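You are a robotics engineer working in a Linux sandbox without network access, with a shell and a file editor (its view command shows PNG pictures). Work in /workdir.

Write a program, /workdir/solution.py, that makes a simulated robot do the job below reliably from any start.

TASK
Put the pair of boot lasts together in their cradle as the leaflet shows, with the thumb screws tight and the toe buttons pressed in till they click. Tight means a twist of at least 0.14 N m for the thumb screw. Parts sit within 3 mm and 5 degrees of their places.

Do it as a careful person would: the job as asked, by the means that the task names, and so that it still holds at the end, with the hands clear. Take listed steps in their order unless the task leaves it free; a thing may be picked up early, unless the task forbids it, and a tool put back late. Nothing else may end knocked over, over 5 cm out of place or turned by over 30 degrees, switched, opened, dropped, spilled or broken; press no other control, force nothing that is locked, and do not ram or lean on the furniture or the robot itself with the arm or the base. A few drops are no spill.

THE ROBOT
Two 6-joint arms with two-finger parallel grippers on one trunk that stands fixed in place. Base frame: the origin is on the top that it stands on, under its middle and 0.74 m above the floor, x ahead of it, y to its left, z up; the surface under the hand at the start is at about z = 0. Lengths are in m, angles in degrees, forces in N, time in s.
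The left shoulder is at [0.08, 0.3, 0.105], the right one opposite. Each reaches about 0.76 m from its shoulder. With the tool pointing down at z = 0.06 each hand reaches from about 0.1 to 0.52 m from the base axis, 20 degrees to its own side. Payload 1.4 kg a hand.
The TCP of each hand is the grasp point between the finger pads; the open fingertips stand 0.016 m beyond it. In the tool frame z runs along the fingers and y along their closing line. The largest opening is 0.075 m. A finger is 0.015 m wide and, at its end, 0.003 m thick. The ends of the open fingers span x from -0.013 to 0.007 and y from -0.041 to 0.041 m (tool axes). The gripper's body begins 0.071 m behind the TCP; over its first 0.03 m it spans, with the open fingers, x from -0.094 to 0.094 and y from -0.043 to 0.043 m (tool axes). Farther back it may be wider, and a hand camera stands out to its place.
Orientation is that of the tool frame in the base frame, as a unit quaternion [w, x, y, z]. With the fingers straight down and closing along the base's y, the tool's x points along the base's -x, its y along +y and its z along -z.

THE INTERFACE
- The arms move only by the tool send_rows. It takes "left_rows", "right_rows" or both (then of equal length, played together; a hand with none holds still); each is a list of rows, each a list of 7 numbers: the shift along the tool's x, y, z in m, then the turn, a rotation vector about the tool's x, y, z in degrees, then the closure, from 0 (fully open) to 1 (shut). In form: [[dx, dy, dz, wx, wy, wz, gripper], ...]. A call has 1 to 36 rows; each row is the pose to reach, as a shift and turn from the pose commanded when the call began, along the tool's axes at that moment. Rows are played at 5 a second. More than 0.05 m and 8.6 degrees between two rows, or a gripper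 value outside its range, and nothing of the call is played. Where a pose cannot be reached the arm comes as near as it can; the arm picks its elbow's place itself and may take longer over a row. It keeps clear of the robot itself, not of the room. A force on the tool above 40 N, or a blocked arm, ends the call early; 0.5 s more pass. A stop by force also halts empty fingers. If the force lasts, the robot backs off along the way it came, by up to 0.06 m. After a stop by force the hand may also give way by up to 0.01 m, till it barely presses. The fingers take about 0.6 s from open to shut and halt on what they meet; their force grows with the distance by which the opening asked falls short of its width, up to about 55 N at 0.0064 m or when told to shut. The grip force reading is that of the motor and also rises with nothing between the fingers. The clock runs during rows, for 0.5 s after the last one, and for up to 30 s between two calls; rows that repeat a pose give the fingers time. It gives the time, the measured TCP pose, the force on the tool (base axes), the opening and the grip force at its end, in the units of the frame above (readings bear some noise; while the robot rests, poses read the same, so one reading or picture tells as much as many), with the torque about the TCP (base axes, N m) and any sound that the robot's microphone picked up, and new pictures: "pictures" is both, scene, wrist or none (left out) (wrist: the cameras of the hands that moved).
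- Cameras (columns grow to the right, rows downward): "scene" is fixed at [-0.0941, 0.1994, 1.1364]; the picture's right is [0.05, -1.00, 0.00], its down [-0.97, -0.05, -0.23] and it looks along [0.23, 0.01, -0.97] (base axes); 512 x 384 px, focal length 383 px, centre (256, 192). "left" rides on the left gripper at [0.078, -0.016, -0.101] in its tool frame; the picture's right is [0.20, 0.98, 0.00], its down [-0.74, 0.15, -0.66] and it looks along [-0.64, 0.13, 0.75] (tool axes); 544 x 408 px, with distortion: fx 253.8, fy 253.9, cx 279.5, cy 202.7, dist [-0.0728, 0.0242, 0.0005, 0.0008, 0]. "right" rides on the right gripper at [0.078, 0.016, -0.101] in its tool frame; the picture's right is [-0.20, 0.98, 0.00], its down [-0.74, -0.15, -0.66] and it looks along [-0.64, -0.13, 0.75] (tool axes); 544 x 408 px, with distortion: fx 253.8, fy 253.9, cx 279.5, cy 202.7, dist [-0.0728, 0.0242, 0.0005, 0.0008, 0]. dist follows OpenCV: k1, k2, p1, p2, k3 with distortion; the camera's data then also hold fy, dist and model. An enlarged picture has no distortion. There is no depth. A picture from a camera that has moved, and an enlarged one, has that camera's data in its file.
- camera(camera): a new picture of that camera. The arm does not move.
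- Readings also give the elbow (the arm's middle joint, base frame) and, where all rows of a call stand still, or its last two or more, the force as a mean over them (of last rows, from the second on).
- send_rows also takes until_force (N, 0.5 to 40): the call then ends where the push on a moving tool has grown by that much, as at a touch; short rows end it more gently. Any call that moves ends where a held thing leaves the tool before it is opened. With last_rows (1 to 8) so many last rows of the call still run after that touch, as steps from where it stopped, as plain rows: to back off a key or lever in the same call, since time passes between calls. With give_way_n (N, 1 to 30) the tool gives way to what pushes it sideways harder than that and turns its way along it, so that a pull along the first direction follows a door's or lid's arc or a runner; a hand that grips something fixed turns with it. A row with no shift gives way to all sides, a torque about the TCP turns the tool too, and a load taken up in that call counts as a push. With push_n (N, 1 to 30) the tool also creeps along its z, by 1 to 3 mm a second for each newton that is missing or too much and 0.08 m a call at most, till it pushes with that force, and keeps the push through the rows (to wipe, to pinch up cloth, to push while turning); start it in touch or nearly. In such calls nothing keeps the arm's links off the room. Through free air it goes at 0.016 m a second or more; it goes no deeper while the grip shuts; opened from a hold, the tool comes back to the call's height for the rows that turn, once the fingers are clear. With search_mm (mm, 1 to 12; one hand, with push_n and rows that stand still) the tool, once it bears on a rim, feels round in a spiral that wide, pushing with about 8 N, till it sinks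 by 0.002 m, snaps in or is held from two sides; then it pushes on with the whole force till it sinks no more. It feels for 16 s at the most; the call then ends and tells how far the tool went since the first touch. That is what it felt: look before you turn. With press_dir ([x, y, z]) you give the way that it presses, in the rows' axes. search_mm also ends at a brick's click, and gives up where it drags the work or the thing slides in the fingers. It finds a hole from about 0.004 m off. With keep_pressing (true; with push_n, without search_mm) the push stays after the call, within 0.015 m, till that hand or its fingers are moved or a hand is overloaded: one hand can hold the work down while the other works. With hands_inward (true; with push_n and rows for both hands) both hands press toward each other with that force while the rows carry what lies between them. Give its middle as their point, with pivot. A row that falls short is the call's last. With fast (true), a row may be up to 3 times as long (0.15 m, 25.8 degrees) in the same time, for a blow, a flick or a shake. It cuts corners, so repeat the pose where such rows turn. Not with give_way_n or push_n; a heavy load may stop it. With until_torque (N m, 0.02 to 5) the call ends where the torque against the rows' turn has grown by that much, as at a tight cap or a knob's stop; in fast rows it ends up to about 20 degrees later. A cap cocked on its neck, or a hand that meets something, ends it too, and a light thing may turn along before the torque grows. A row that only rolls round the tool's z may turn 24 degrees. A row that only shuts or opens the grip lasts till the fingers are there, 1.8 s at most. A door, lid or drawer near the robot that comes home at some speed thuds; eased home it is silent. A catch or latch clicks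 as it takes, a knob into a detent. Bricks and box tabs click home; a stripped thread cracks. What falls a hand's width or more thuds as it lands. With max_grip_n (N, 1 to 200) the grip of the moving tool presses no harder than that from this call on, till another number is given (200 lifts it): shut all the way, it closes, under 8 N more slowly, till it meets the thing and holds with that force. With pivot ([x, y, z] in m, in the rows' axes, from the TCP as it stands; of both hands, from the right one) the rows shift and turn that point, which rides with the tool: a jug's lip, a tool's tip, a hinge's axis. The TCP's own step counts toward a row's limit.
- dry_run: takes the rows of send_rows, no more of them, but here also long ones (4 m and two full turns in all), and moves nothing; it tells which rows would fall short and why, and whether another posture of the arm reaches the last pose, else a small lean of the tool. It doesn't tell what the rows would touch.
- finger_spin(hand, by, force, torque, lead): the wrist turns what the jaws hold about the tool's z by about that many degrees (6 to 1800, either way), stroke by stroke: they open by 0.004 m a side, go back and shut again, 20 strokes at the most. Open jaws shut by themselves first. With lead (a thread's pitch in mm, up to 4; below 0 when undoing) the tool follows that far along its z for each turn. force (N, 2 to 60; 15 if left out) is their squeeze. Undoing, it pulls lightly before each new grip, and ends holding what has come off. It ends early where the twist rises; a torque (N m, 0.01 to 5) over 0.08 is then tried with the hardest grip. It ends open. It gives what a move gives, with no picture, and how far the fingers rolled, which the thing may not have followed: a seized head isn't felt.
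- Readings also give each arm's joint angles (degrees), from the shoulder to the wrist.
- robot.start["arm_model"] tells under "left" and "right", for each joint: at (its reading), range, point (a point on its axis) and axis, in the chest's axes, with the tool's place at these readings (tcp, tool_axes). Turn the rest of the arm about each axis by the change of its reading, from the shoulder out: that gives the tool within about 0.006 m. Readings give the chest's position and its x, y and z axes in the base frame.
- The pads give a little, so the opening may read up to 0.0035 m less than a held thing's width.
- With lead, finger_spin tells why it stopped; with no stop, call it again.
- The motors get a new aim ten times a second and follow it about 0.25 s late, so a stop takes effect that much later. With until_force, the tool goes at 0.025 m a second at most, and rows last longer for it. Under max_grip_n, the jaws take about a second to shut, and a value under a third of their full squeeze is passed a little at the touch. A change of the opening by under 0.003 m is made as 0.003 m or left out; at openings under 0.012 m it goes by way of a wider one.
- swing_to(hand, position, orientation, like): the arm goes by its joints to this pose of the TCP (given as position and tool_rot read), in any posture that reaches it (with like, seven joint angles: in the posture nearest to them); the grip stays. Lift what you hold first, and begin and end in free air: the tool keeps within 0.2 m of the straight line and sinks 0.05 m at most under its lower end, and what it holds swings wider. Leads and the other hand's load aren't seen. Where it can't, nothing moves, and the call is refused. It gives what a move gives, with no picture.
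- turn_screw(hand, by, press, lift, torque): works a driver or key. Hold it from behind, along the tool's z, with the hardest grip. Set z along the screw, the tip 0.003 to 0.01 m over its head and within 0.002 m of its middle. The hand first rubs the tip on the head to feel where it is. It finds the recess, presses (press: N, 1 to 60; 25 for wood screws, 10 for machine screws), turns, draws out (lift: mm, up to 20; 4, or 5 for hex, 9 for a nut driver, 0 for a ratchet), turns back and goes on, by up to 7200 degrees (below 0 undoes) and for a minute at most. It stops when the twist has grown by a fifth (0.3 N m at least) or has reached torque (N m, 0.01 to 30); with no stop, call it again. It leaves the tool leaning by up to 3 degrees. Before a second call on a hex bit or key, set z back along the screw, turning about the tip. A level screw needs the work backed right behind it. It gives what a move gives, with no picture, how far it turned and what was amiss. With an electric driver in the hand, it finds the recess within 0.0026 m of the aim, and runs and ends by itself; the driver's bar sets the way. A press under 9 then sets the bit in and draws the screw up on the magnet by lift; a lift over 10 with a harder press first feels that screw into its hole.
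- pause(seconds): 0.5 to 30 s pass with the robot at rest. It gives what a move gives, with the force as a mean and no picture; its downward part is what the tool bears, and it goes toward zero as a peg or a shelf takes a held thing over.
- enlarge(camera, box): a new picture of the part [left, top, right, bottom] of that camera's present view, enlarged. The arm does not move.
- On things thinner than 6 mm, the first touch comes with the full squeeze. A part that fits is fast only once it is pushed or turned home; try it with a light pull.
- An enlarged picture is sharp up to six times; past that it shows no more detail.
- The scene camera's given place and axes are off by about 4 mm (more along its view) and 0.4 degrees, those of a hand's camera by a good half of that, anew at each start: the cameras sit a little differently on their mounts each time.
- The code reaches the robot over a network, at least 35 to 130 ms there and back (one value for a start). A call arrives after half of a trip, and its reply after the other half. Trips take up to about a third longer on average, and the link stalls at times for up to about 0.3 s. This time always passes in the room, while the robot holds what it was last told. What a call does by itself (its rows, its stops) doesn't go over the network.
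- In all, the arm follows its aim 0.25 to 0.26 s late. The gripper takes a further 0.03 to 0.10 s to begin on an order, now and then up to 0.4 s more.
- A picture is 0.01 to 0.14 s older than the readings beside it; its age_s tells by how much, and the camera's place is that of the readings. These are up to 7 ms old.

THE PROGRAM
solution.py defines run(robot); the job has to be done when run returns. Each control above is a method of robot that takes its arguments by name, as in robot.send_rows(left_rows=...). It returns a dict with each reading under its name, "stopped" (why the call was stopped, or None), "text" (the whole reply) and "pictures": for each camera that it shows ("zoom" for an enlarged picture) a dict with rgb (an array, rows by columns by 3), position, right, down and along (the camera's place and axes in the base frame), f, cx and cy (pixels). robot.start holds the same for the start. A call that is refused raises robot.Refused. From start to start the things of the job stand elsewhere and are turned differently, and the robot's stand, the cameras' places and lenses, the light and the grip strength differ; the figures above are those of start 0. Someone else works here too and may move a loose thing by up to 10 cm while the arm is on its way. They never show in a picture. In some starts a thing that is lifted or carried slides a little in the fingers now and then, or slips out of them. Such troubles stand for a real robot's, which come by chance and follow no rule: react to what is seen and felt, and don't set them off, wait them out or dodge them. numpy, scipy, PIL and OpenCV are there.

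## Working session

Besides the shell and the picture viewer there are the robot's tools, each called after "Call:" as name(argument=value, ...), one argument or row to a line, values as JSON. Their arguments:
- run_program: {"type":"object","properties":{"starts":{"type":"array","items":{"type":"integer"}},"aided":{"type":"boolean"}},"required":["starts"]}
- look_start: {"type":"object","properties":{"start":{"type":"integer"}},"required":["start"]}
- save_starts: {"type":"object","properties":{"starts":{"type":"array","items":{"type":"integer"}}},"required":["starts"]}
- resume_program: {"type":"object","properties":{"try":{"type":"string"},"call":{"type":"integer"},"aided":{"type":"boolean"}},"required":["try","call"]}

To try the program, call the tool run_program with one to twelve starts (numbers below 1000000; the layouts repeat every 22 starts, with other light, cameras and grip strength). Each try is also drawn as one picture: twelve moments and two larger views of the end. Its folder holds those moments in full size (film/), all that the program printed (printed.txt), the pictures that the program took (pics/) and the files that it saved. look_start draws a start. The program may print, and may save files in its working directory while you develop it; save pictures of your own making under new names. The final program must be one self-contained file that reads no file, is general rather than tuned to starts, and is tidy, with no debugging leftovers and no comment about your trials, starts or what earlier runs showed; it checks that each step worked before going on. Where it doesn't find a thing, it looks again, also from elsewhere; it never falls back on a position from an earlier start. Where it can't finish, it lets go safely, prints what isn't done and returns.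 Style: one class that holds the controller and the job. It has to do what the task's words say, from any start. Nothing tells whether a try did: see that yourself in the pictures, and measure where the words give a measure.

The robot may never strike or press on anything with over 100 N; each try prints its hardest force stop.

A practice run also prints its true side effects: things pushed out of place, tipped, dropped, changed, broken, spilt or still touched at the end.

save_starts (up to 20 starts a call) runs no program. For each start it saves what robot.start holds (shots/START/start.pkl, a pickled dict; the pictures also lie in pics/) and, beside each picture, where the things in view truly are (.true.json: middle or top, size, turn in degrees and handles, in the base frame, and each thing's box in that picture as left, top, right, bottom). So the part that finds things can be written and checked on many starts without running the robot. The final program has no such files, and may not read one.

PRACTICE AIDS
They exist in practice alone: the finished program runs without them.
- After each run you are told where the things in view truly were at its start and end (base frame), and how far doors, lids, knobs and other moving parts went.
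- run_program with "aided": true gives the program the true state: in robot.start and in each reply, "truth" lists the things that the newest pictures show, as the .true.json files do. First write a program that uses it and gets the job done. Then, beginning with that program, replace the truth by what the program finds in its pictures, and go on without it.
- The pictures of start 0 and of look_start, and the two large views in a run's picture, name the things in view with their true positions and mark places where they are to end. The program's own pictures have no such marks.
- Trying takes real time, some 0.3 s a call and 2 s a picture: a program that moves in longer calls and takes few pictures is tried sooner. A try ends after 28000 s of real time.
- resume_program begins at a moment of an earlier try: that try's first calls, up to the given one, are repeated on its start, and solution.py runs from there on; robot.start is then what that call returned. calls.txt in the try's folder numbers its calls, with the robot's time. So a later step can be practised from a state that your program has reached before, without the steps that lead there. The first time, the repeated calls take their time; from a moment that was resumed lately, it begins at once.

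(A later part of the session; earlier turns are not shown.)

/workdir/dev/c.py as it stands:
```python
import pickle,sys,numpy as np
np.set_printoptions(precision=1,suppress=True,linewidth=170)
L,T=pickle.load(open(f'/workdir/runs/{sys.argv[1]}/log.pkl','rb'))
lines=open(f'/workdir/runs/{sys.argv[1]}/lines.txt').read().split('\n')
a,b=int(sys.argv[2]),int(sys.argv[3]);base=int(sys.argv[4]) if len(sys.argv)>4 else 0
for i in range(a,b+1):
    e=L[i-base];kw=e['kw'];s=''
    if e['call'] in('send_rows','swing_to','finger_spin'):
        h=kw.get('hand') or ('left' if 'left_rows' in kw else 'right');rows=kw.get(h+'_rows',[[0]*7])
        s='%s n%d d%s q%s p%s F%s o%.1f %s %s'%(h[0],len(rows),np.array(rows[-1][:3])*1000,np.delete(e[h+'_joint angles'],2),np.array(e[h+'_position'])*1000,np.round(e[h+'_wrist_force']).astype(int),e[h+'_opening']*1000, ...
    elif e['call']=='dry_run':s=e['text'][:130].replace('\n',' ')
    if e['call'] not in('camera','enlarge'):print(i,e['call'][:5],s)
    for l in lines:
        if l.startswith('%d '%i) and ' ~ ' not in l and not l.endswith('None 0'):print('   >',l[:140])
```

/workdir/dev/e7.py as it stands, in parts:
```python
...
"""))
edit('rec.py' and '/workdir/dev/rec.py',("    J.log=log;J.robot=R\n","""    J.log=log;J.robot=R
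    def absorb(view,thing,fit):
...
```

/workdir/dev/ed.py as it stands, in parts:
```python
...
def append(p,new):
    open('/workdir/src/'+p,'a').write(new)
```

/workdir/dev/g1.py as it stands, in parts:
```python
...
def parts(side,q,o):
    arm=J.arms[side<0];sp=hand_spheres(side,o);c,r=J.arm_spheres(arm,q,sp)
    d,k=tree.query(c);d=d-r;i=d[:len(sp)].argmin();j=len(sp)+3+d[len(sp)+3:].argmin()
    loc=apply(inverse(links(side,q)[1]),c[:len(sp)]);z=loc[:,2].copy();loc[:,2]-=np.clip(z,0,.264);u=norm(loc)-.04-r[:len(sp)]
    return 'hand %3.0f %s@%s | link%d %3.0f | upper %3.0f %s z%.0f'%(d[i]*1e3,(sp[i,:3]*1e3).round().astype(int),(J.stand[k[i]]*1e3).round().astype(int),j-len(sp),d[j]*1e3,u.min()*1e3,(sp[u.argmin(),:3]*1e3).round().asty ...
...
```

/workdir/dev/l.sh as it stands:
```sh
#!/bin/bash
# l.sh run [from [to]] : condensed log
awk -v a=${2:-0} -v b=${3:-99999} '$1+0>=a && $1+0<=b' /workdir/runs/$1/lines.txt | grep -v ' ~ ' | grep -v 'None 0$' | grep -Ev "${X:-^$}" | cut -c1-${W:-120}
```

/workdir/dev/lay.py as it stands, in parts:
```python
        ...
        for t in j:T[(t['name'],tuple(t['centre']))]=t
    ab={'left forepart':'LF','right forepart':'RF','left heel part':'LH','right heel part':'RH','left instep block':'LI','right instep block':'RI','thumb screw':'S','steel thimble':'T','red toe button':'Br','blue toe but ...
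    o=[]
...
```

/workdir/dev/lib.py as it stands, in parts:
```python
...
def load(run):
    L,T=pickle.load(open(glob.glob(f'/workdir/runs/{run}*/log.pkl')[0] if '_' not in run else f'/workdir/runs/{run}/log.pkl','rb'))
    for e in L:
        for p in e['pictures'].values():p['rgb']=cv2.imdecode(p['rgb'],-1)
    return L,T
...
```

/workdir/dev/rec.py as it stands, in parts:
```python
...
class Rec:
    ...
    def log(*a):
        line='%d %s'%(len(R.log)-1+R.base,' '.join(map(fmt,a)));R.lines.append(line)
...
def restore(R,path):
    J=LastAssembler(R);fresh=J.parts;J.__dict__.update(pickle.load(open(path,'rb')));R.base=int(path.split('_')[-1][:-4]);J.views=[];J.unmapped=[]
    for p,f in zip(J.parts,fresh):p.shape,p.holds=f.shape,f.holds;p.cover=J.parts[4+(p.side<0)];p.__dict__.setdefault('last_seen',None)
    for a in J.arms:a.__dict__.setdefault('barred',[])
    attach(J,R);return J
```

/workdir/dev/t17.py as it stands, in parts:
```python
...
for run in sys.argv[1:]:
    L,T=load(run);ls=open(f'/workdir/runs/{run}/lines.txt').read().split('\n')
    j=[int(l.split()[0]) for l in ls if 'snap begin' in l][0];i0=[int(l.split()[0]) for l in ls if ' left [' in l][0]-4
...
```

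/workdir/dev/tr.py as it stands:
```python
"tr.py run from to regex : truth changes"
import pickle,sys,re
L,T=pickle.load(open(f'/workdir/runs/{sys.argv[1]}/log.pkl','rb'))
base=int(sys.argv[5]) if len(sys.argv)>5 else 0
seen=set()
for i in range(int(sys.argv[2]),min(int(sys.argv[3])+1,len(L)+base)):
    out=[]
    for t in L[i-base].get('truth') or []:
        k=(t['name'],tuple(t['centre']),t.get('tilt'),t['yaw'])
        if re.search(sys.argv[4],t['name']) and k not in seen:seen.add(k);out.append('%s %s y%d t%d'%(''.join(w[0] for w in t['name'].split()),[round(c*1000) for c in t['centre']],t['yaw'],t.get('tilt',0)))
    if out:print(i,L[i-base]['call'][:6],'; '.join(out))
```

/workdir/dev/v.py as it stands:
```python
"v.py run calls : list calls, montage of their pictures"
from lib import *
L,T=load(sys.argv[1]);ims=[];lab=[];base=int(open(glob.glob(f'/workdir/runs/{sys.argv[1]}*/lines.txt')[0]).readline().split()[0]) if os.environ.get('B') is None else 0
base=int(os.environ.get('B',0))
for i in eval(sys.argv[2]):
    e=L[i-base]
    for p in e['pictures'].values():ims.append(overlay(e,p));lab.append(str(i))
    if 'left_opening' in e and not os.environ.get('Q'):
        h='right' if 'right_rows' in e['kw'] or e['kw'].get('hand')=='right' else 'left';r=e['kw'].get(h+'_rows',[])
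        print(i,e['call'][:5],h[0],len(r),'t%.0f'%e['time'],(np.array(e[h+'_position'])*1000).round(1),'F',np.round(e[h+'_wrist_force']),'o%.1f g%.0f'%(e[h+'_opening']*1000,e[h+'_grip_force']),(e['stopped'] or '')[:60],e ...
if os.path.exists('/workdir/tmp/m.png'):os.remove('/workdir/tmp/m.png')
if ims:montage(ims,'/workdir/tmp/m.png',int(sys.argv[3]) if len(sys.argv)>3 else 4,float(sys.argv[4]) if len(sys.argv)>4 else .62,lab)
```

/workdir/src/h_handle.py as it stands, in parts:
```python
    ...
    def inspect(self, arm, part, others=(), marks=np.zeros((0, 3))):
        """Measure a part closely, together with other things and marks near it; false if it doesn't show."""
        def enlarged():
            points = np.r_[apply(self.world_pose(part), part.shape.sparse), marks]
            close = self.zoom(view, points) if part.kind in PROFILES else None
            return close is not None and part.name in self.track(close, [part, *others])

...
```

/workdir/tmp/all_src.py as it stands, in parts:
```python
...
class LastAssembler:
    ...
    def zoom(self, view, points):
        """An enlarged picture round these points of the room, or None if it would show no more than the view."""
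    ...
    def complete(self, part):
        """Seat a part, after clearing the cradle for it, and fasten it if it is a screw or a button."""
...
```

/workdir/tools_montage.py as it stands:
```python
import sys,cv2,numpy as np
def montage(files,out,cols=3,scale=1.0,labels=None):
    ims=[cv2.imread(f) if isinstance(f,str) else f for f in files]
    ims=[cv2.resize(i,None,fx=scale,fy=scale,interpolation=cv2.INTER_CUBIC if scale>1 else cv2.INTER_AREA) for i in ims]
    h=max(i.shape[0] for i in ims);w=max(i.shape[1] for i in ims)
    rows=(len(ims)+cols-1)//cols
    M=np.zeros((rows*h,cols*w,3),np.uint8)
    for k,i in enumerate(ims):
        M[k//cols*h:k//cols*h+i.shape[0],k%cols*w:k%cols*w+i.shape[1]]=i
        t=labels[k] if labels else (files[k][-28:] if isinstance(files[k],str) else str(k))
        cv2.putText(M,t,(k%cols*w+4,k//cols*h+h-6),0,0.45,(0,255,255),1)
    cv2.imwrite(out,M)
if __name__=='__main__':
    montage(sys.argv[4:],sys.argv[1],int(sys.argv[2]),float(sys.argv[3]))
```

```bash
cd /workdir/dev; python3 tr.py 033_start17 686 830 'red toe|left fore' | awk '{printf "%s | ", $0} NR%2==0{print ""}'; grep -E ' stage' ../runs/033_start17/lines.txt | awk '$1>700 && $1<730'; python3 c.py 033_start17 714 742 | cut -c1-170; Q=1 python3 v.py 033_start17 '[699,700,708,709,714,715,721,722,724,743,744,746]' 4 0.6
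```

```text
686 send_r lf [277, 23, 36] y180 t0; rtb [521, -241, 7] y137 t90 | 697 send_r rtb [522, -241, 7] y-137 t90 | 
698 send_r rtb [523, -240, 52] y-136 t90 | 702 send_r rtb [247, 22, 92] y179 t179 | 
705 send_r rtb [250, 24, 62] y178 t179 | 706 send_r rtb [249, 23, 62] y179 t179 | 
707 send_r rtb [249, 22, 64] y178 t179 | 710 send_r rtb [249, 23, 64] y179 t179 | 
711 send_r rtb [249, 24, 64] y179 t179 | 712 send_r rtb [249, 23, 64] y178 t179 | 
716 send_r rtb [250, 25, 66] y179 t179 | 717 send_r rtb [249, 25, 52] y179 t179 | 
719 send_r rtb [250, 23, 49] y178 t168 | 733 send_r rtb [250, 23, 49] y178 t167 | 
738 send_r rtb [250, 23, 49] y178 t166 | 741 swing_ rtb [250, 22, 49] y178 t164 | 
742 send_r rtb [250, 23, 49] y178 t165 | 758 swing_ rtb [250, 22, 49] y178 t161 | 
759 send_r rtb [250, 22, 49] y178 t162 | 760 swing_ rtb [250, 23, 49] y177 t165 | 
761 send_r rtb [250, 22, 49] y177 t162 | 775 send_r rtb [250, 22, 49] y178 t160 | 
782 send_r rtb [250, 22, 49] y178 t158 | 783 swing_ rtb [251, 21, 49] y179 t153 | 
784 send_r rtb [248, 26, 49] y175 t180 | 826 send_r lf [277, 23, 36] y-180 t0; rtb [251, 25, 49] y171 t162 | 
827 send_r rtb [246, 20, 47] y140 t120 | 828 send_r rtb [246, 20, 47] y142 t119 | 
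717 stage (0 0 -1.5) [0.3 -0.6 -1.0 -0.1 -0.1 -179.9]
   > 715 aim left button True 1.9 (cc rh lf rf li ri)
716 send_ r n3 d[ 0.3 -2.1 -2. ] q[ 84.2  16.5 116.5  40.3 134.1 -97.9] p[240.6  23.9  74. ] F[1 0 0] o12.3  
717 send_ r n6 d[-12.    1.3  12.4] q[ 84.3  18.  118.1  37.1 134.  -97.9] p[240.2  23.5  59.4] F[ 1 -1  0] o12.3  
   > 717 stage (0 0 -1.5) [0.3 -0.6 -1.0 -0.1 -0.1 -179.9]
718 send_ r n2 d[ 3.1 -1.4 -2.5] q[ 84.2  18.  118.1  37.1 134.  -98. ] p[240.5  23.6  59.6] F[-1  0  0] o12.3  
719 send_ r n3 d[0. 0. 0.] q[ 84.2  18.  118.1  37.1 134.  -98. ] p[240.5  23.6  59.6] F[0 0 0] o24.3  
720 send_ r n7 d[  5.5  -0.8 -52.8] q[ 90.1  15.1 112.2  51.8 134.3 -89.8] p[207.   22.7  96.5] F[0 0 0] o24.3  
   > 722 lean [3.9 2.1 0.4 2.5 3.1 0.2 2.1 1.2 2.0 0.6 2.1 3.1 3.1]
   > 724 seated? left button [0.0 -0.2 -0.0 0.0 -2.9 0.0]
   > 724 over left button right 0.248
725 send_ r n3 d[0. 0. 0.] q[ 90.1  14.9 112.2  51.7 134.5 -89.8] p[207.4  22.9  98.4] F[0 1 0] o0.0  
726 dry_r every row is in reach
727 send_ r n14 d[36.7  1.6 27.2] q[ 62.7  25.7  76.2  72.7  88.8 -36.3] p[251.8  21.8 108. ] F[-1  0  0] o0.0  
   > 728 reg 8 0.497 1.3 [0.39 -0.41 -0.75 -0.14 -0.04 -0.17]
730 send_ r n4 d[-2.7  5.1 14.3] q[ 63.2  31.1  71.5  77.2  88.1 -36.8] p[247.5  24.5  94.9] F[-1 -1 -1] o0.0  
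   > 731 reg 8 0.498 1.96 [-0.40 -0.29 -0.93 -0.26 0.01 -0.01]
733 send_ r n5 d[ 2.6 -2.7 19. ] q[ 63.   30.8  76.1  72.5  88.4 -36.6] p[249.1  23.7  76.5] F[0 1 3] o0.0  
734 send_ r n3 d[-1.6  2.4  4.1] q[ 63.2  30.8  76.1  72.5  88.3 -36.6] p[247.9  24.4  76.4] F[1 0 3] o0.0  
735 send_ r n2 d[ 1.9 -2.2  1.2] q[ 62.9  30.9  76.1  72.5  88.3 -36.6] p[249.3  23.5  76. ] F[-1 -1  3] o0.0  
736 send_ r n12 d[0. 0. 0.] q[ 63.1  30.2  77.3  71.3  88.6 -36.4] p[249.1  23.5  75.2] F[ 0  3 13] o0.0  
   > 736 pushed 14 None [252.6 23.5 72.1] (-0.4 2.8 13)
737 swing r n1 d[0 0 0] q[ 63.1  30.1  77.1  71.6  88.7 -36.5] p[248.9  23.   76.7] F[-2 -2 -1] o0.0  
738 send_ r n12 d[0. 0. 0.] q[ 63.3  28.9  79.3  69.1  89.2 -36.3] p[249.4  24.2  74.5] F[-2  1 17] o0.0  
   > 738 pushed 19 None [253.6 23.8 71.6] (-1.6 1.4 16.6)
739 swing r n1 d[0 0 0] q[ 63.4  28.8  79.1  69.4  89.3 -36.3] p[249.5  23.7  76.4] F[-2 -2  1] o0.0  
740 send_ r n12 d[0. 0. 0.] q[ 63.6  26.8  82.5  66.1  89.7 -36.1] p[249.   23.8  73.9] F[-2 -1 22] o0.0  
   > 740 pushed 25 None [252.6 23.1 70.9] (-1.8 -0.6 21.9)
741 swing r n1 d[0 0 0] q[ 63.5  26.6  82.3  66.5  90.  -36.2] p[249.7  22.7  76.3] F[-1 -1  0] o0.0  
742 send_ r n6 d[  0.2   0.5 -40.5] q[ 63.6  26.5  75.3  73.9  90.  -36.1] p[248.8  21.9 107.7] F[-1  0  1] o0.0  
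```

View /workdir/tmp/m.png

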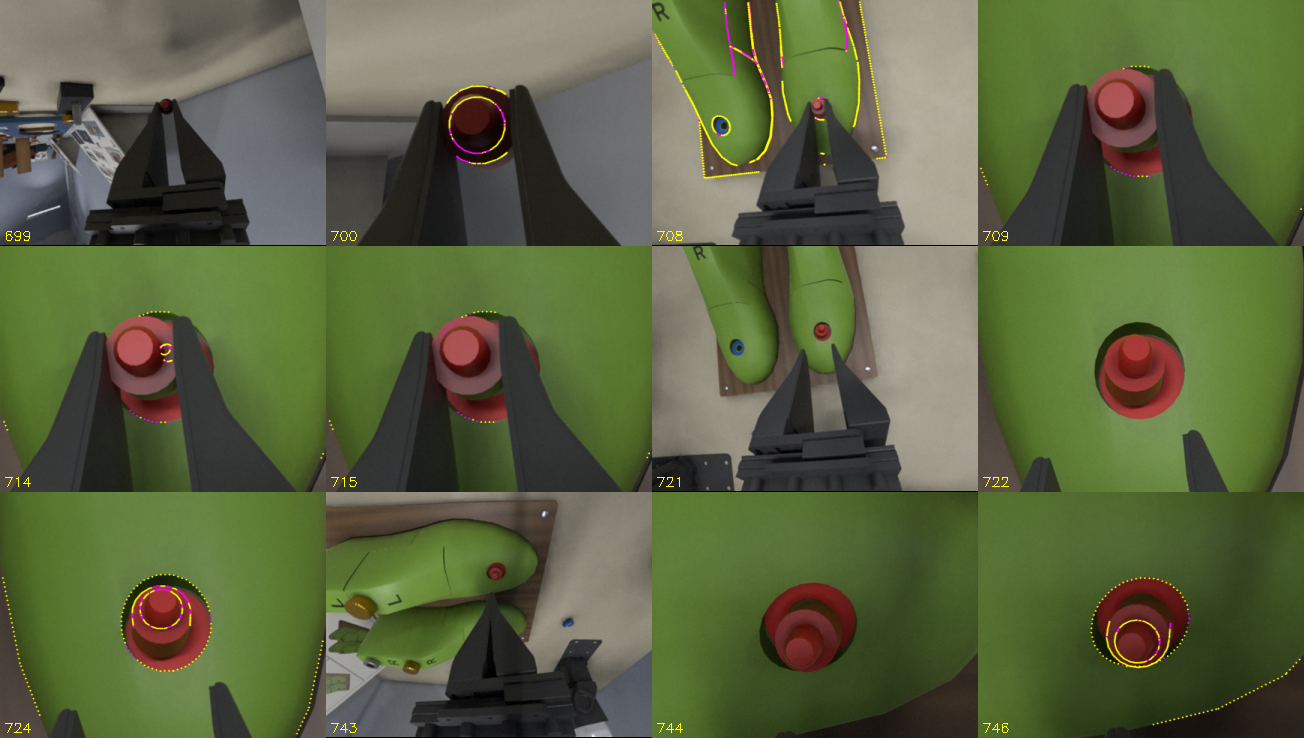

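```bash
cd /workdir/dev; X='reg |snap' W=150 ./l.sh 033_start30 700 | head -70; python3 tr.py 033_start30 740 1100 'red toe|left fore' | awk '{printf "%s | ", $0} NR%2==0{print ""}'; grep -E 'button' ../runs/033_start17/lines.txt | head -5; sed -n '/^def turned_shape/,/^def cradle_shape/p;/^PROFILES/,/^$/p' ../src/b_shapes.py
```

```text
701 aim right thimble True 2.6 (cc lh rh rs lt rt)
706 aim right thimble True 1.2 (cc lh rh rs lt rt)
711 stage (0 0 28) [-1.1 0.0 32.4 -1.2 1.0 -90.3]
714 aim right thimble True 1.7 (cc lh rh rs lt rt)
719 aim right thimble True 0.9 (cc lh rh rs lt rt)
722 stage (0 0 28) [0.6 -0.3 28.8 -0.1 0.2 -90.0]
723 stage (0 0 19) [0.2 -0.3 19.1 -0.2 0.1 -90.0]
724 stage (0 0 10) [0.1 -0.3 9.8 -0.2 0.0 -90.0]
729 seated? right thimble [0.2 -0.3 0.2 -0.3 2.5 0.0]
729 DONE right thimble
729 move left button (left 4.8 None 24 0)
741 closed left button 0.0126 [-0.0015 -0.0017 -0.0001 -0.0044 0.0021 -0.0019]
744 in hand [-1.7 0.3 -0.4 -0.2 0.0 -0.1]
748 aim left button True 17.4 (cc lf rf li lb rb)
753 aim left button True 1.1 (cc lf rf li lb rb)
757 aim left button True 0.9 (cc lf rf li lb rb)
762 stage (0 0 -1.5) [-5.2 -1.3 6.0 -4.6 -1.3 -151.0]
765 aim left button True 2.5 (cc lf rf li lb rb)
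770 aim left button True 0.7 (cc lf rf li lb rb)
772 feel
774 pushed 8 None [224.7 222.2 61.4] (0.3 0.6 0)
776 stage (0 0 -1.5) [-1.2 2.1 7.1 -1.6 -0.3 -151.0]
779 aim left button True 2.4 (cc lf rf li lb rb)
784 aim left button True 2.2 (cc lf rf li lb rb)
787 feel
789 pushed 8 None [225.3 222.0 61.2] (-1.7 -0.3 1.6)
791 stage (0 0 -1.5) [-3.4 2.1 7.2 -2.5 0.3 -150.6]
794 aim left button True 1.9 (cc lf rf li lb rb)
797 aim left button True 0.7 (cc lf rf li lb rb)
801 feel
802 pushed 8 None [223.8 216.3 56.5] (-0.7 1.2 10.2)
804 stage (0 0 -1.5) [0.2 1.3 2.8 -0.3 0.3 -150.5]
806 hemmed 0.0162
812 lean [0.7 0.3 1.1 3.1 2.1 -0.1 1.6 -0.6 -0.7 -2.6 -1.9 -3.6 0.8]
814 seated? left button [2.9 3.5 2.6 -21.4 41.3 55.6]
817 lean [2.4 -0.5 3.8 2.7 -9.0 -9.0 -9.0 0.6 -2.4 -1.5 -2.4 -2.7 1.9]
819 seated? left button False
1047 FAILED left button
1049 move right button (left 4.5 None 24 0)
1060 closed right button 0.0126 [0.0004 -0.0004 0.0001 0.0036 -0.0010 -0.0040]
1063 in hand [-0.08 -0.13 0.07 -0.01 -0.58 -0.23]
1067 aim right button True 15.9 (cc lf rf li ri rb)
1072 aim right button True 3 (cc rf ri rb)
1077 aim right button True 1.4 (cc lf rf ri rb)
1081 stage (0 0 -1.5) [-1.7 0.1 3.3 1.2 -0.2 150.3]
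1086 lean [9.4 -1.0 0.1 -2.0 -2.4 2.3 1.3 2.4 2.0 3.2 4.5 0.5 1.4]
1088 seated? right button [-0.82 -0.54 -0.01 0.60 -0.59 0.23]
1088 over right button left 0.15
1102 lean [8.8 6.6 3.4 4.8 1.8 1.4 0.2 -1.4 3.0 2.5 4.3 4.2 3.6]
1104 seated? right button [0.54 -0.06 -0.25 0.26 0.17 0.05]
1104 DONE right button
1332 FAILED left button
1341 review left fore [1.31 -1.26 0.84]
1341 review right fore [0.5 1.6 -0.0]
740 send_r lf [277, 222, 36] y179 t0; rtb [322, -126, 7] y-113 t90 | 741 send_r rtb [321, -126, 7] y-23 t90 | 
742 send_r rtb [320, -125, 51] y-25 t90 | 746 send_r rtb [250, 226, 83] y-147 t2 | 
749 send_r rtb [250, 221, 54] y-149 t2 | 750 send_r rtb [250, 225, 55] y-148 t3 | 
751 send_r rtb [250, 222, 54] y-148 t2 | 754 send_r rtb [250, 223, 55] y-148 t2 | 
755 send_r rtb [250, 222, 53] y-148 t2 | 758 send_r rtb [250, 223, 54] y-148 t2 | 
759 send_r rtb [251, 222, 54] y-148 t2 | 761 send_r rtb [253, 225, 49] y-149 t2 | 
762 send_r lf [279, 223, 36] y180 t0; rtb [255, 226, 49] y-149 t4 | 763 send_r rtb [252, 224, 57] y-148 t1 | 
766 send_r rtb [251, 224, 53] y-148 t2 | 767 send_r rtb [252, 224, 54] y-148 t1 | 
768 send_r rtb [252, 223, 54] y-147 t2 | 771 send_r rtb [255, 222, 49] y-149 t3 | 
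773 send_r lf [278, 223, 36] y180 t0; rtb [250, 223, 47] y-150 t8 | 774 swing_ rtb [250, 222, 48] y-150 t8 | 
776 send_r rtb [252, 223, 48] y-148 t1 | 777 send_r rtb [252, 224, 54] y-147 t0 | 
780 send_r rtb [253, 221, 54] y-148 t1 | 781 send_r rtb [252, 222, 55] y-148 t1 | 
782 send_r rtb [253, 224, 53] y-147 t1 | 785 send_r rtb [253, 222, 54] y-147 t1 | 
786 send_r rtb [252, 223, 47] y-148 t2 | 787 send_r rtb [252, 223, 47] y-148 t3 | 
788 send_r rtb [251, 222, 48] y-152 t11 | 789 swing_ rtb [252, 222, 49] y-152 t11 | 
791 send_r rtb [255, 223, 49] y-148 t2 | 792 send_r rtb [254, 223, 56] y-148 t1 | 
795 send_r rtb [253, 223, 53] y-148 t0 | 796 camera rtb [254, 223, 53] y-148 t0 | 
798 send_r rtb [253, 223, 55] y-148 t0 | 800 send_r rtb [255, 224, 49] y-149 t2 | 
801 send_r rtb [255, 224, 49] y-149 t3 | 802 send_r lf [278, 221, 36] y-179 t0; rtb [249, 220, 45] y-151 t9 | 
803 swing_ rtb [250, 220, 46] y-151 t9 | 804 send_r lf [279, 222, 36] y-180 t0; rtb [252, 222, 44] y-149 t1 | 
806 send_r rtb [251, 221, 42] y-141 t0 | 807 send_r rtb [251, 222, 42] y-141 t0 | 
808 send_r rtb [252, 222, 44] y-141 t0 | 809 send_r lf [279, 221, 36] y-179 t0; rtb [251, 220, 42] y-140 t0 | 
12 right button None [0.13 0.15 0.01] 0.63 1
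26 left button None [0.52 -0.25 0.01] 0.66 1
649 right button None [0.12 0.15 0.01] 0.69 4
686 move left button (right 4.2 None 24 0)
697 closed left button 0.0123 [-0.0003 0.0005 -0.0004 0.0054 -0.0025 -0.0042]
PROFILES = {'screw': [(2.2, -59), (2.9, -58), (2.9, -6), (10.2, -6), (11, -5.2), (11, 5), (10, 6)],
            'thimble': [(6, -38), (7, -37), (7, -4), (10.5, -4), (10.5, 3.3), (9.8, 4)],
            'button': [(2.8, -13), (3.8, -12), (3.8, -6), (7, -6), (7, 4), (5, 6)]}
THIMBLE_BORE = 5.2
```

```bash
cd /workdir/dev; python3 c.py 033_start30 757 822 | cut -c1-140 | grep -v dry_r | head -90; Q=1 python3 v.py 033_start30 '[744,756,757,765,770,779,784,797,811,812,814,816,817,818,819]' 4 0.6
```

```text
   > 757 aim left button True 0.9 (cc lf rf li lb rb)
758 send_ l n2 d[ 0.3 -1.5 -1.6] q[ 76.5 -13.6 147.8  56.3 130.1 -64.9] p[222.7 210.4  64.5] F[ 1 -1  0] o12.6  
759 send_ l n2 d[-0.   1.4  1. ] q[ 76.5 -13.6 147.8  55.9 130.3 -65.3] p[223.8 209.2  64.8] F[0 0 0] o12.6  
760 send_ l n2 d[-0.1 -2.9  0.2] q[ 76.4 -14.  148.   55.9 130.3 -65.3] p[223.7 210.5  64.9] F[ 0 -1  0] o12.6  
761 send_ l n6 d[-12.   -1.6  11.6] q[ 77.  -11.4 149.6  53.1 132.1 -64.7] p[225.5 210.9  57.8] F[ 0 -1  4] o12.6  
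762 send_ l n4 d[-3.5 -2.   7.1] q[ 76.9 -10.7 150.4  51.9 133.6 -64.8] p[227.6 212.1  56.4] F[-6 -1  9] o12.4  
   > 762 stage (0 0 -1.5) [-5.2 -1.3 6.0 -4.6 -1.3 -151.0]
763 send_ l n5 d[ 16.5   4.1 -19.1] q[ 76.1 -13.7 147.8  56.5 130.9 -65.4] p[225.1 211.5  67.2] F[0 0 0] o12.4  
   > 765 aim left button True 2.5 (cc lf rf li lb rb)
766 send_ l n2 d[-2.7  0.5  2.2] q[ 76.9 -13.2 148.5  55.3 131.1 -64.7] p[224.1 210.7  63.3] F[0 1 1] o12.4  
767 send_ l n2 d[ 3.1  1.5 -0.7] q[ 76.2 -13.3 148.3  55.5 131.  -65.4] p[225.4 211.6  64.3] F[1 2 0] o12.4  
768 send_ l n2 d[-1.4  0.6 -0.5] q[ 76.5 -12.7 147.9  55.5 130.9 -64.3] p[224.5 209.8  63.8] F[ 1  1 -1] o12.4  
   > 770 aim left button True 0.7 (cc lf rf li lb rb)
771 send_ l n6 d[-10.4  -2.7  11.8] q[ 76.8 -10.8 149.5  52.1 132.9 -65.1] p[227.5 208.4  57.7] F[-2  0  5] o12.4  
772 send_ l n5 d[-4.7 -3.3  7.4] q[ 77.  -10.2 149.8  51.8 133.4 -64.4] p[228.  209.3  56.9] F[-12  -3  13] o12.4  
   > 772 feel
773 send_ l n5 d[0. 0. 0.] q[ 82.4  -4.9 151.   52.5 137.2 -56.2] p[220.1 210.6  54.2] F[0 1 0] o12.4 stopped in row 5 (left hand): it sank 
774 swing l n1 d[0 0 0] q[ 82.1  -4.8 150.9  52.7 137.1 -56.3] p[220.3 211.4  54.6] F[-1  0 -2] o12.4  
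   > 774 pushed 8 None [224.7 222.2 61.4] (0.3 0.6 0)
775 swing l n1 d[0 0 0] q[ 82.1  -4.8 150.9  52.7 137.1 -56.4] p[220.3 211.4  54.4] F[-2 -1  1] o12.4  
776 send_ l n6 d[-1.3  4.1  5.8] q[ 76.9 -11.4 149.5  52.9 132.2 -64.9] p[225.9 210.   57.8] F[-8 -2  6] o12.4  
   > 776 stage (0 0 -1.5) [-1.2 2.1 7.1 -1.6 -0.3 -151.0]
777 send_ l n4 d[ 10.9  -0.6 -10.8] q[ 76.  -13.1 148.   55.7 130.9 -65.4] p[225.6 211.7  64.4] F[ 0  0 -2] o12.4  
   > 779 aim left button True 2.4 (cc lf rf li lb rb)
780 send_ l n3 d[-2.9  3.5 -0.7] q[ 76.9 -11.7 147.9  55.  131.9 -64.4] p[225.5 207.9  64. ] F[1 0 0] o12.4  
781 send_ l n3 d[ 0.6 -5.3  0.9] q[ 77.2 -12.1 148.   55.7 131.7 -63.6] p[224.1 209.9  64.6] F[ 0 -1  0] o12.4  
782 send_ l n2 d[0.6 2.1 1.9] q[ 76.4 -11.5 148.1  55.3 131.8 -64.2] p[225.8 211.9  63. ] F[0 0 0] o12.4  
   > 784 aim left button True 2.2 (cc lf rf li lb rb)
785 send_ l n2 d[-0.8  1.8 -3.5] q[ 77.  -11.9 148.   55.3 131.9 -63.9] p[225.2 209.3  64.2] F[0 0 1] o12.4  
786 send_ l n6 d[-11.5  -4.1  13. ] q[ 78.   -9.8 149.7  52.8 132.8 -63. ] p[224.3 210.1  55.8] F[-10  -2   8] o12.4  
787 send_ l n4 d[-3.9 -2.3  6.5] q[ 78.   -8.6 149.5  53.  133.1 -62.7] p[224.1 210.5  54.9] F[-18  -4  16] o12.4  
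   > 787 feel
788 send_ l n5 d[0. 0. 0.] q[ 84.4  -2.5 152.7  50.9 140.6 -54.3] p[220.4 211.5  53.3] F[-2  0  2] o12.4 stopped in row 5 (left hand): it sa
789 swing l n1 d[0 0 0] q[ 84.3  -2.6 152.7  51.1 140.5 -54.5] p[220.9 211.9  53.7] F[0 0 0] o12.4  
   > 789 pushed 8 None [225.3 222.0 61.2] (-1.7 -0.3 1.6)
790 swing l n1 d[0 0 0] q[ 84.3  -2.6 152.7  51.1 140.5 -54.4] p[220.7 211.8  53.7] F[ 1  0 -1] o12.4  
791 send_ l n7 d[-2.4  4.9  5.4] q[ 76.9  -9.8 149.7  51.9 133.8 -63.5] p[228.4 210.1  57.2] F[-5 -1  5] o12.4  
   > 791 stage (0 0 -1.5) [-3.4 2.1 7.2 -2.5 0.3 -150.6]
792 send_ l n4 d[ 11.   -0.3 -10.6] q[ 76.5 -11.9 148.   55.5 132.5 -63.7] p[226.9 211.3  65.8] F[ 0 -1  0] o12.4  
   > 794 aim left button True 1.9 (cc lf rf li lb rb)
795 send_ l n2 d[-1.4 -0.1  2.5] q[ 76.5 -11.8 148.4  54.6 132.1 -64.4] p[226.4 210.5  62.9] F[-1 -2  0] o12.4  
   > 797 aim left button True 0.7 (cc lf rf li lb rb)
798 send_ l n2 d[ 2.   0.8 -2. ] q[ 76.2 -11.8 147.9  55.4 132.  -63.9] p[226.7 211.   64.7] F[ 1 -1 -1] o12.4  
799 send_ l n2 d[-0.9 -0.7  2.2] q[ 76.3 -11.8 148.5  54.5 132.  -64.4] p[226.7 211.1  62.2] F[-1  0  0] o12.4  
800 send_ l n6 d[-10.5  -2.2  10.1] q[ 76.8  -9.3 149.4  52.3 133.6 -63.4] p[228.1 210.6  57. ] F[-6 -1  7] o12.4  
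801 send_ l n5 d[-5.2 -2.   7.3] q[ 77.1  -9.  149.9  51.9 134.2 -63.2] p[228.2 211.6  56.4] F[-17  -4  16] o12.4  
   > 801 feel
802 send_ l n5 d[0. 0. 0.] q[ 83.2   1.1 149.1  52.8 137.5 -53.7] p[218.6 206.1  49. ] F[-1  1 10] o12.2  
   > 802 pushed 8 None [223.8 216.3 56.5] (-0.7 1.2 10.2)
803 swing l n1 d[0 0 0] q[ 83.2   1.3 149.1  54.  138.  -53.2] p[219.2 208.4  51.5] F[1 1 0] o12.4  
804 send_ l n6 d[ 5.5 -2.3  8.6] q[ 77.1  -9.9 149.8  51.8 132.1 -63.4] p[225.  209.9  53. ] F[-10  -2   6] o12.4  
   > 804 stage (0 0 -1.5) [0.2 1.3 2.8 -0.3 0.3 -150.5]
805 send_ l n3 d[ 1.6  1.8 -5.7] q[ 77.2  -9.8 149.6  52.  132.1 -63.1] p[224.8 209.9  53.3] F[-3 -2  1] o12.2  
806 send_ l n3 d[0. 0. 0.] q[ 77.2  -9.9 149.7  52.1 132.2 -63.2] p[224.5 210.1  53.7] F[-2  0  2] o16.2  
   > 806 hemmed 0.0162
807 send_ l n3 d[0. 0. 0.] q[ 77.2  -9.7 149.6  52.  132.1 -63.1] p[224.5 210.   53.4] F[0 0 1] o12.6  
808 send_ l n2 d[ 2.2  1.7 -3.3] q[ 77.2 -10.3 149.3  52.7 132.2 -62.9] p[224.9 209.4  55.9] F[ 0  2 -1] o12.6  
809 send_ l n3 d[0. 0. 0.] q[ 77.1 -10.3 149.2  53.6 132.  -62.9] p[224.1 212.3  56.6] F[-1  1  0] o23.5  
810 send_ l n6 d[ -1.7  -2.6 -49.4] q[ 87.8  -9.4 139.7  71.2 128.  -49.8] p[193.  196.3  91.7] F[ 1  2 -1] o23.6  
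   > 812 lean [0.7 0.3 1.1 3.1 2.1 -0.1 1.6 -0.6 -0.7 -2.6 -1.9 -3.6 0.8]
   > 814 seated? left button [2.9 3.5 2.6 -21.4 41.3 55.6]
815 send_ l n7 d[ 33.3   3.2 -32.3] q[ 92.7 -14.6 137.   80.  136.9 -35.4] p[194.3 198.9 137.2] F[0 0 1] o23.6  
   > 817 lean [2.4 -0.5 3.8 2.7 -9.0 -9.0 -9.0 0.6 -2.4 -1.5 -2.4 -2.7 1.9]
   > 819 seated? left button False
820 send_ l n3 d[0. 0. 0.] q[ 92.8 -14.4 137.   80.1 136.8 -34.8] p[193.6 198.9 137. ] F[ 0  0 -1] o0.0  
822 send_ l n11 d[-113.6   25.5 -106.4] q[124.8 -15.3 131.2  73.2 129.  -78.4] p[ 82.2  89.3 134.2] F[0 0 0] o0.0  
```

View /workdir/tmp/m.png

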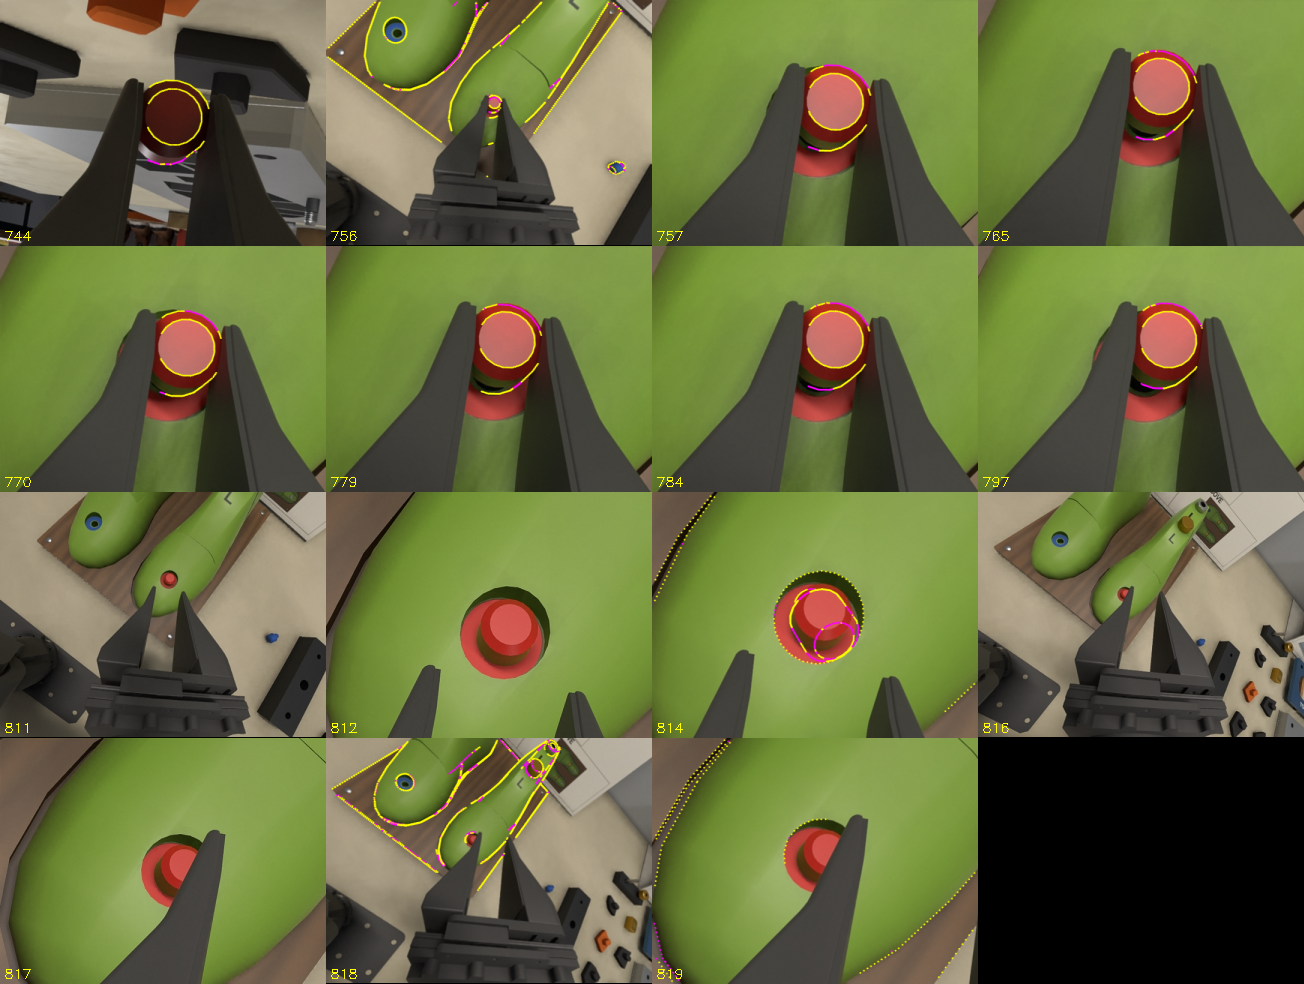

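```bash
cd /workdir; sed -n '/^def outline/,$p' src/c_vision.py | head -150; sed -n '/^def turned/,/^def /p' src/b_shapes.py; grep -n 'SOCKET' src/b_shapes.py
```

```text
def outline(view, thing, place, blockers):
    """Points on the edges that a thing shows at this place in the camera's frame, and the edges' directions."""
    if thing.kind == 'work':
        return np.moveaxis(thing.edges[in_picture(view, project(view, apply(place, thing.edges[:, 0])))], 1, 0)
    shape, eye = thing.shape, inverse(place)[:3, 3]
    if thing.kind == 'cradle':
        edges = cradle_edges(shape, eye, view.focal)
        lift = np.zeros((len(edges), 3))
    else:
        facing = np.sum(shape.between * (eye - shape.smooth.mean(1))[:, None], -1) > 0
        rim = facing[:, 0] != facing[:, 1]
        sharp = shape.sharp[~(shape.seams & thing.cover.seated)]
        edges = np.r_[sharp, shape.smooth[rim]]
        lift = np.r_[np.zeros((len(sharp), 3)), shape.between[rim].sum(1) * 0.1 * MM]
    ends = apply(place, edges)
    lengths = np.minimum(view.focal * norm(np.cross(unit(ends[:, 0]), unit(ends[:, 1]))), 1000)
    total = np.cumsum(lengths)
    marks = np.arange(0.5, total[-1], np.clip(total[-1] / 700, 2, 7))
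    edge = np.searchsorted(total, marks)
    directions = edges[edge, 1] - edges[edge, 0]
    points = edges[edge, 1] - directions * ((total[edge] - marks) / lengths[edge])[:, None]
    seen = apply(place, points + lift[edge])
    shown = in_picture(view, project(view, seen))
    shown[shown] = ~hidden(seen[shown], np.r_[apply(place, shape.triangles), blockers])
    return points[shown], unit(directions[shown])


def edge_geometry(view, place, points, directions):
    """Pixels of edge points, the edges' normals in the picture, and how a twist moves the edges along them."""
    seen = apply(place, points)
    pixels = project(view, seen)
    normals = unit(project(view, seen + 1e-4 * directions @ place[:3, :3].T) - pixels)[:, ::-1] * [1, -1]
    slopes = view.focal / seen[:, 2:] * np.c_[normals, -np.sum(normals * seen[:, :2], 1) / seen[:, 2]]
    return pixels, normals, np.c_[slopes, np.cross(seen, slopes)]


def edge_strength(view, thing, points, pixels, normals, reach):
    """Contrast along each normal, and how far the thing's colour borders on it."""
    across = pixels[:, None] + np.arange(-reach - 2, reach + 3)[:, None] * normals[:, None]
    along = normals[:, None, ::-1] * [1, -1]
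    red, green, blue = np.moveaxis(sum(sample(view.rgb, across + k * along) / 3.0 for k in (-1.3, 0, 1.3)), -1, 0)
    features = np.stack([(red + green + blue) / 3, 2 * (green - red), 1.2 * (green - blue)], -1)
    light = cv2.blur(features[..., 0], (9, 1))[:, 2:-2] + 15
    colour = sample(tint(view, thing.colour), across) / 255
    colour = np.maximum(colour[:, :-4], colour[:, 4:])
    if thing.kind == 'screw':
        colour[points[:, 2] < -6.5 * MM] = 1
    return norm(features[:, 3:-1] - features[:, 1:-3]) / light, 0.25 + 0.75 * colour


DRAWS = np.r_[np.zeros((1, 6)), np.random.default_rng(0).normal(size=(1200, 6))]
FEWEST_EDGE_POINTS, GOOD_SHARE = 16, 0.6


def search_edges(view, thing, place, doubt, blockers):
    """The place within the doubt that puts most of the outline on edges, found from coarse to fine."""
    limit = np.inf
    for _ in range(5):
        points, directions = outline(view, thing, place, blockers)
        if len(points) < FEWEST_EDGE_POINTS:
            break
        step = 1 + len(points) // 220
        points, directions = points[::step], directions[::step]
        pixels, normals, motion = edge_geometry(view, place, points, directions)
        narrowed = np.linalg.inv(np.linalg.inv(doubt) + motion.T @ motion / len(points) / limit ** 2)
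        twists = DRAWS @ np.linalg.cholesky((narrowed + narrowed.T) / 2).T
        offsets = motion @ twists.T
        scatter = offsets.std()
        if scatter < 1:
            break
        reach = int(min(3 * scatter + 3, 90))
        contrast, colour = edge_strength(view, thing, points, pixels, normals, reach)
        scores = (np.minimum(contrast / 0.2, 1) * colour).astype(np.float32)
        scores = cv2.dilate(scores, np.ones((1, 1 + 2 * int(scatter / 6)), np.uint8))
        scores = cv2.GaussianBlur(scores, (0, 1), max(0.7, scatter / 6))
        scores -= scores.mean(1, keepdims=True)
        scores[:, [0, -1]] = 0
        columns = np.clip(np.round(offsets).astype(int) + reach, 0, 2 * reach)
        place = from_twist(twists[np.take_along_axis(scores, columns, 1).sum(0).argmax()]) @ place
        limit = scatter / 4.5
    return place


def fit_edges(view, thing, expected, doubt, blockers):
    """Fit a thing's outline to the picture, near the place expected in the camera's frame.

    Gives the place, what the edges tell about a twist of it (information and pull), and the share that matched.
    """
    place = search_edges(view, thing, expected, doubt, blockers)
    prior = np.linalg.inv(doubt)
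    for widening in (2.5, 1.4, 1):
        points, directions = outline(view, thing, place, blockers)
        if len(points) < FEWEST_EDGE_POINTS:
            return None
        pixels, normals, motion = edge_geometry(view, place, points, directions)
        tolerance = max(0.8, 0.3 * MM * view.focal / np.median(apply(place, points)[:, 2]))
        reach = int(2 * tolerance * widening + 2)
        contrast, colour = edge_strength(view, thing, points, pixels, normals, reach)
        before, middle, after = contrast[:, :-2], contrast[:, 1:-1], contrast[:, 2:]
        steps = np.arange(1 - reach, reach)
        worth = (middle >= before) * (middle > after) * ramp(middle, 0.02, 0.11) * colour[:, 1:-1]
        best = np.arange(len(points)), np.argmax(worth * middle ** 0.3 * np.exp(-2 * (steps / reach) ** 2), 1)
        fraction = np.clip((before - after)[best] / np.minimum(2 * (before - 2 * middle + after)[best], -1e-6), -1, 1)
        targets = pixels + (steps[best[1]] + fraction)[:, None] * normals
        for _ in range(4):
            pixels, _, motion = edge_geometry(view, place, points, directions)
            errors = np.sum((targets - pixels) * normals, 1)
            matched = worth[best] / (1 + (errors / (1.5 * tolerance * widening)) ** 2) ** 2
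            weighted = motion.T * matched / (2.5 * tolerance ** 2)
            information, pull = weighted @ motion, weighted @ errors
            twist = np.linalg.solve(information + prior, pull + prior @ to_twist(expected @ inverse(place)))
            place, pull = from_twist(twist) @ place, pull - information @ twist
    return Record(place=place, information=information, pull=pull, share=matched.mean(), count=len(points),
                  points=points, matched=matched)
def turned_model(kind):
    body = np.array([circle(0, 0, z, radius) for radius, z in PROFILES[kind]])
    rims = (0, 3, -1)
    bore = [closed(circle(0, 0, body[-1, 0, 2], THIMBLE_BORE))] if kind == 'thimble' else []
    return [body], [closed(body[i]) for i in rims] + bore


def triangles_of(rings):
44:BORE, SCREW_HOLE, DOWEL, SOCKET, SOCKET_FLOOR = 37, 101, (153.3, 1.9), 220.3, 34.3
48:           'thimble': (BORE, 0, CROWN + 4), 'button': (SOCKET, 0, SOCKET_FLOOR + 6)}
121:    rim = circle(SOCKET, 0, 0, 11)
```

```bash
cd /workdir/dev; cat > rp.py <<'EOF'
"replay of a logged run from a snapshot"
from lib import *
exec(open('/workdir/dev/rec.py').read())
class End(BaseException):pass
class Replay:
    class Refused(Exception):pass
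    def __init__(s,L,i,end):s.L=L;s.i=i;s.end=end;s.start=L[0];s.log=L[:i+1];s.lines=[];s.base=0;s.time=0;s.loose=False
    def __getattr__(s,n):
        def f(**kw):
            s.i+=1
            if s.i>s.end or s.i>=len(s.L):raise End('end')
            e=s.L[s.i]
            if e['call']!=n:raise End('diverged at %d: %s vs %s'%(s.i,n,e['call']))
            s.log.append(e);return dict(e)
        return f
def replay(run,i,end=99999,L=None):
    L=L or load(run)[0];R=Replay(L,i,end)
    J=restore(R,f'/workdir/runs/{run}/J_{i}.pkl');R.base=0;del J.absorb
    return J,R
def snaps(run):
    return {' '.join(l.split()[2:4]):int(l.split()[0]) for l in reversed(open(f'/workdir/runs/{run}/lines.txt').readlines()) if ' snap ' in l and ' t ' in l}
def truth_at(R,name):
    for e in R.L[R.i::-1]:
        for t in e.get('truth') or []:
            if t['name']==name:return t
EOF
cat > t29.py <<'EOF'
"collect all button inspections"
from rp import *
import copy
out=[]
for run in sys.argv[2:]:
    S=snaps(run);L=load(run)[0]
    for idx,prev in ((10,'right thimble'),(11,'left button')):
        if prev not in S:continue
        J,R=replay(run,S[prev],L=L);part=J.parts[idx];zoom=J.zoom;ctx=['']
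        def z(view,points):
            close=zoom(view,points);who=sys._getframe(1).f_code.co_name
            if close and part.pose is not None and who in('enlarged','lean_of'):
                st=[sys._getframe(k).f_code.co_name for k in range(1,5)]
                lg=J.__dict__.pop('log');zz=J.__dict__.pop('zoom');keep=J.robot,J.views,J.unmapped,J.clear,J.clutter,J.stand;J.robot=J.views=J.unmapped=J.clear=J.clutter=J.stand=None
                hs=[(p.holds,p.shape) for p in J.parts];cs=J.cradle.shape;J.cradle.shape=None
                for p in J.parts:p.holds=p.shape=None
                pickle.dump((J.__dict__,view,close,idx,st,truth_at(R,('red' if idx==10 else 'blue')+' toe button')),open(f'/workdir/tmp/bz/{run}_{R.i:04d}.pkl','wb'))
                for p,h in zip(J.parts,hs):p.holds,p.shape=h
                J.cradle.shape=cs;J.robot,J.views,J.unmapped,J.clear,J.clutter,J.stand=keep;J.log=lg;J.zoom=zz
            return close
        J.zoom=z
        def find(p):raise End('find')
        if part.pose is not None:J.find=find
        t0=time.time()
        try:J.complete(part);print(run,part.name,'ok',R.i,round(time.time()-t0))
        except End as e:print(run,part.name,e,R.i)
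        except Exception as e:print(run,part.name,repr(e),R.i)
EOF
export OMP_NUM_THREADS=1 OPENBLAS_NUM_THREADS=1; mkdir -p ../tmp/bz; sed -i 's/pickle.dump((J.__dict__,/pickle.dump(({k:v for k,v in J.__dict__.items() if not callable(v)},/' t29.py
(python3 t29.py x 033_start10 033_start13 033_start16 033_start17 > ../tmp/a.txt 2>&1 &) ; python3 t29.py x 033_start22 033_start25 033_start26 033_start30; sleep 10; cat ../tmp/a.txt; ls ../tmp/bz | wc -l; du -sh ../tmp/bz
```

```text
033_start22 left button ok 716 28
033_start22 right button ok 766 7
033_start25 left button ok 672 33
033_start25 right button ok 735 57
033_start26 left button find 969
033_start26 right button ok 1219 25
033_start30 left button find 819
033_start30 right button ok 1104 15
033_start10 left button ok 715 7
033_start10 right button ok 790 22
033_start13 left button ok 870 8
033_start13 right button ok 921 7
033_start16 left button ok 661 26
033_start16 right button ok 739 15
033_start17 left button find 828
033_start17 right button find 1073
225
688M	../tmp/bz
```

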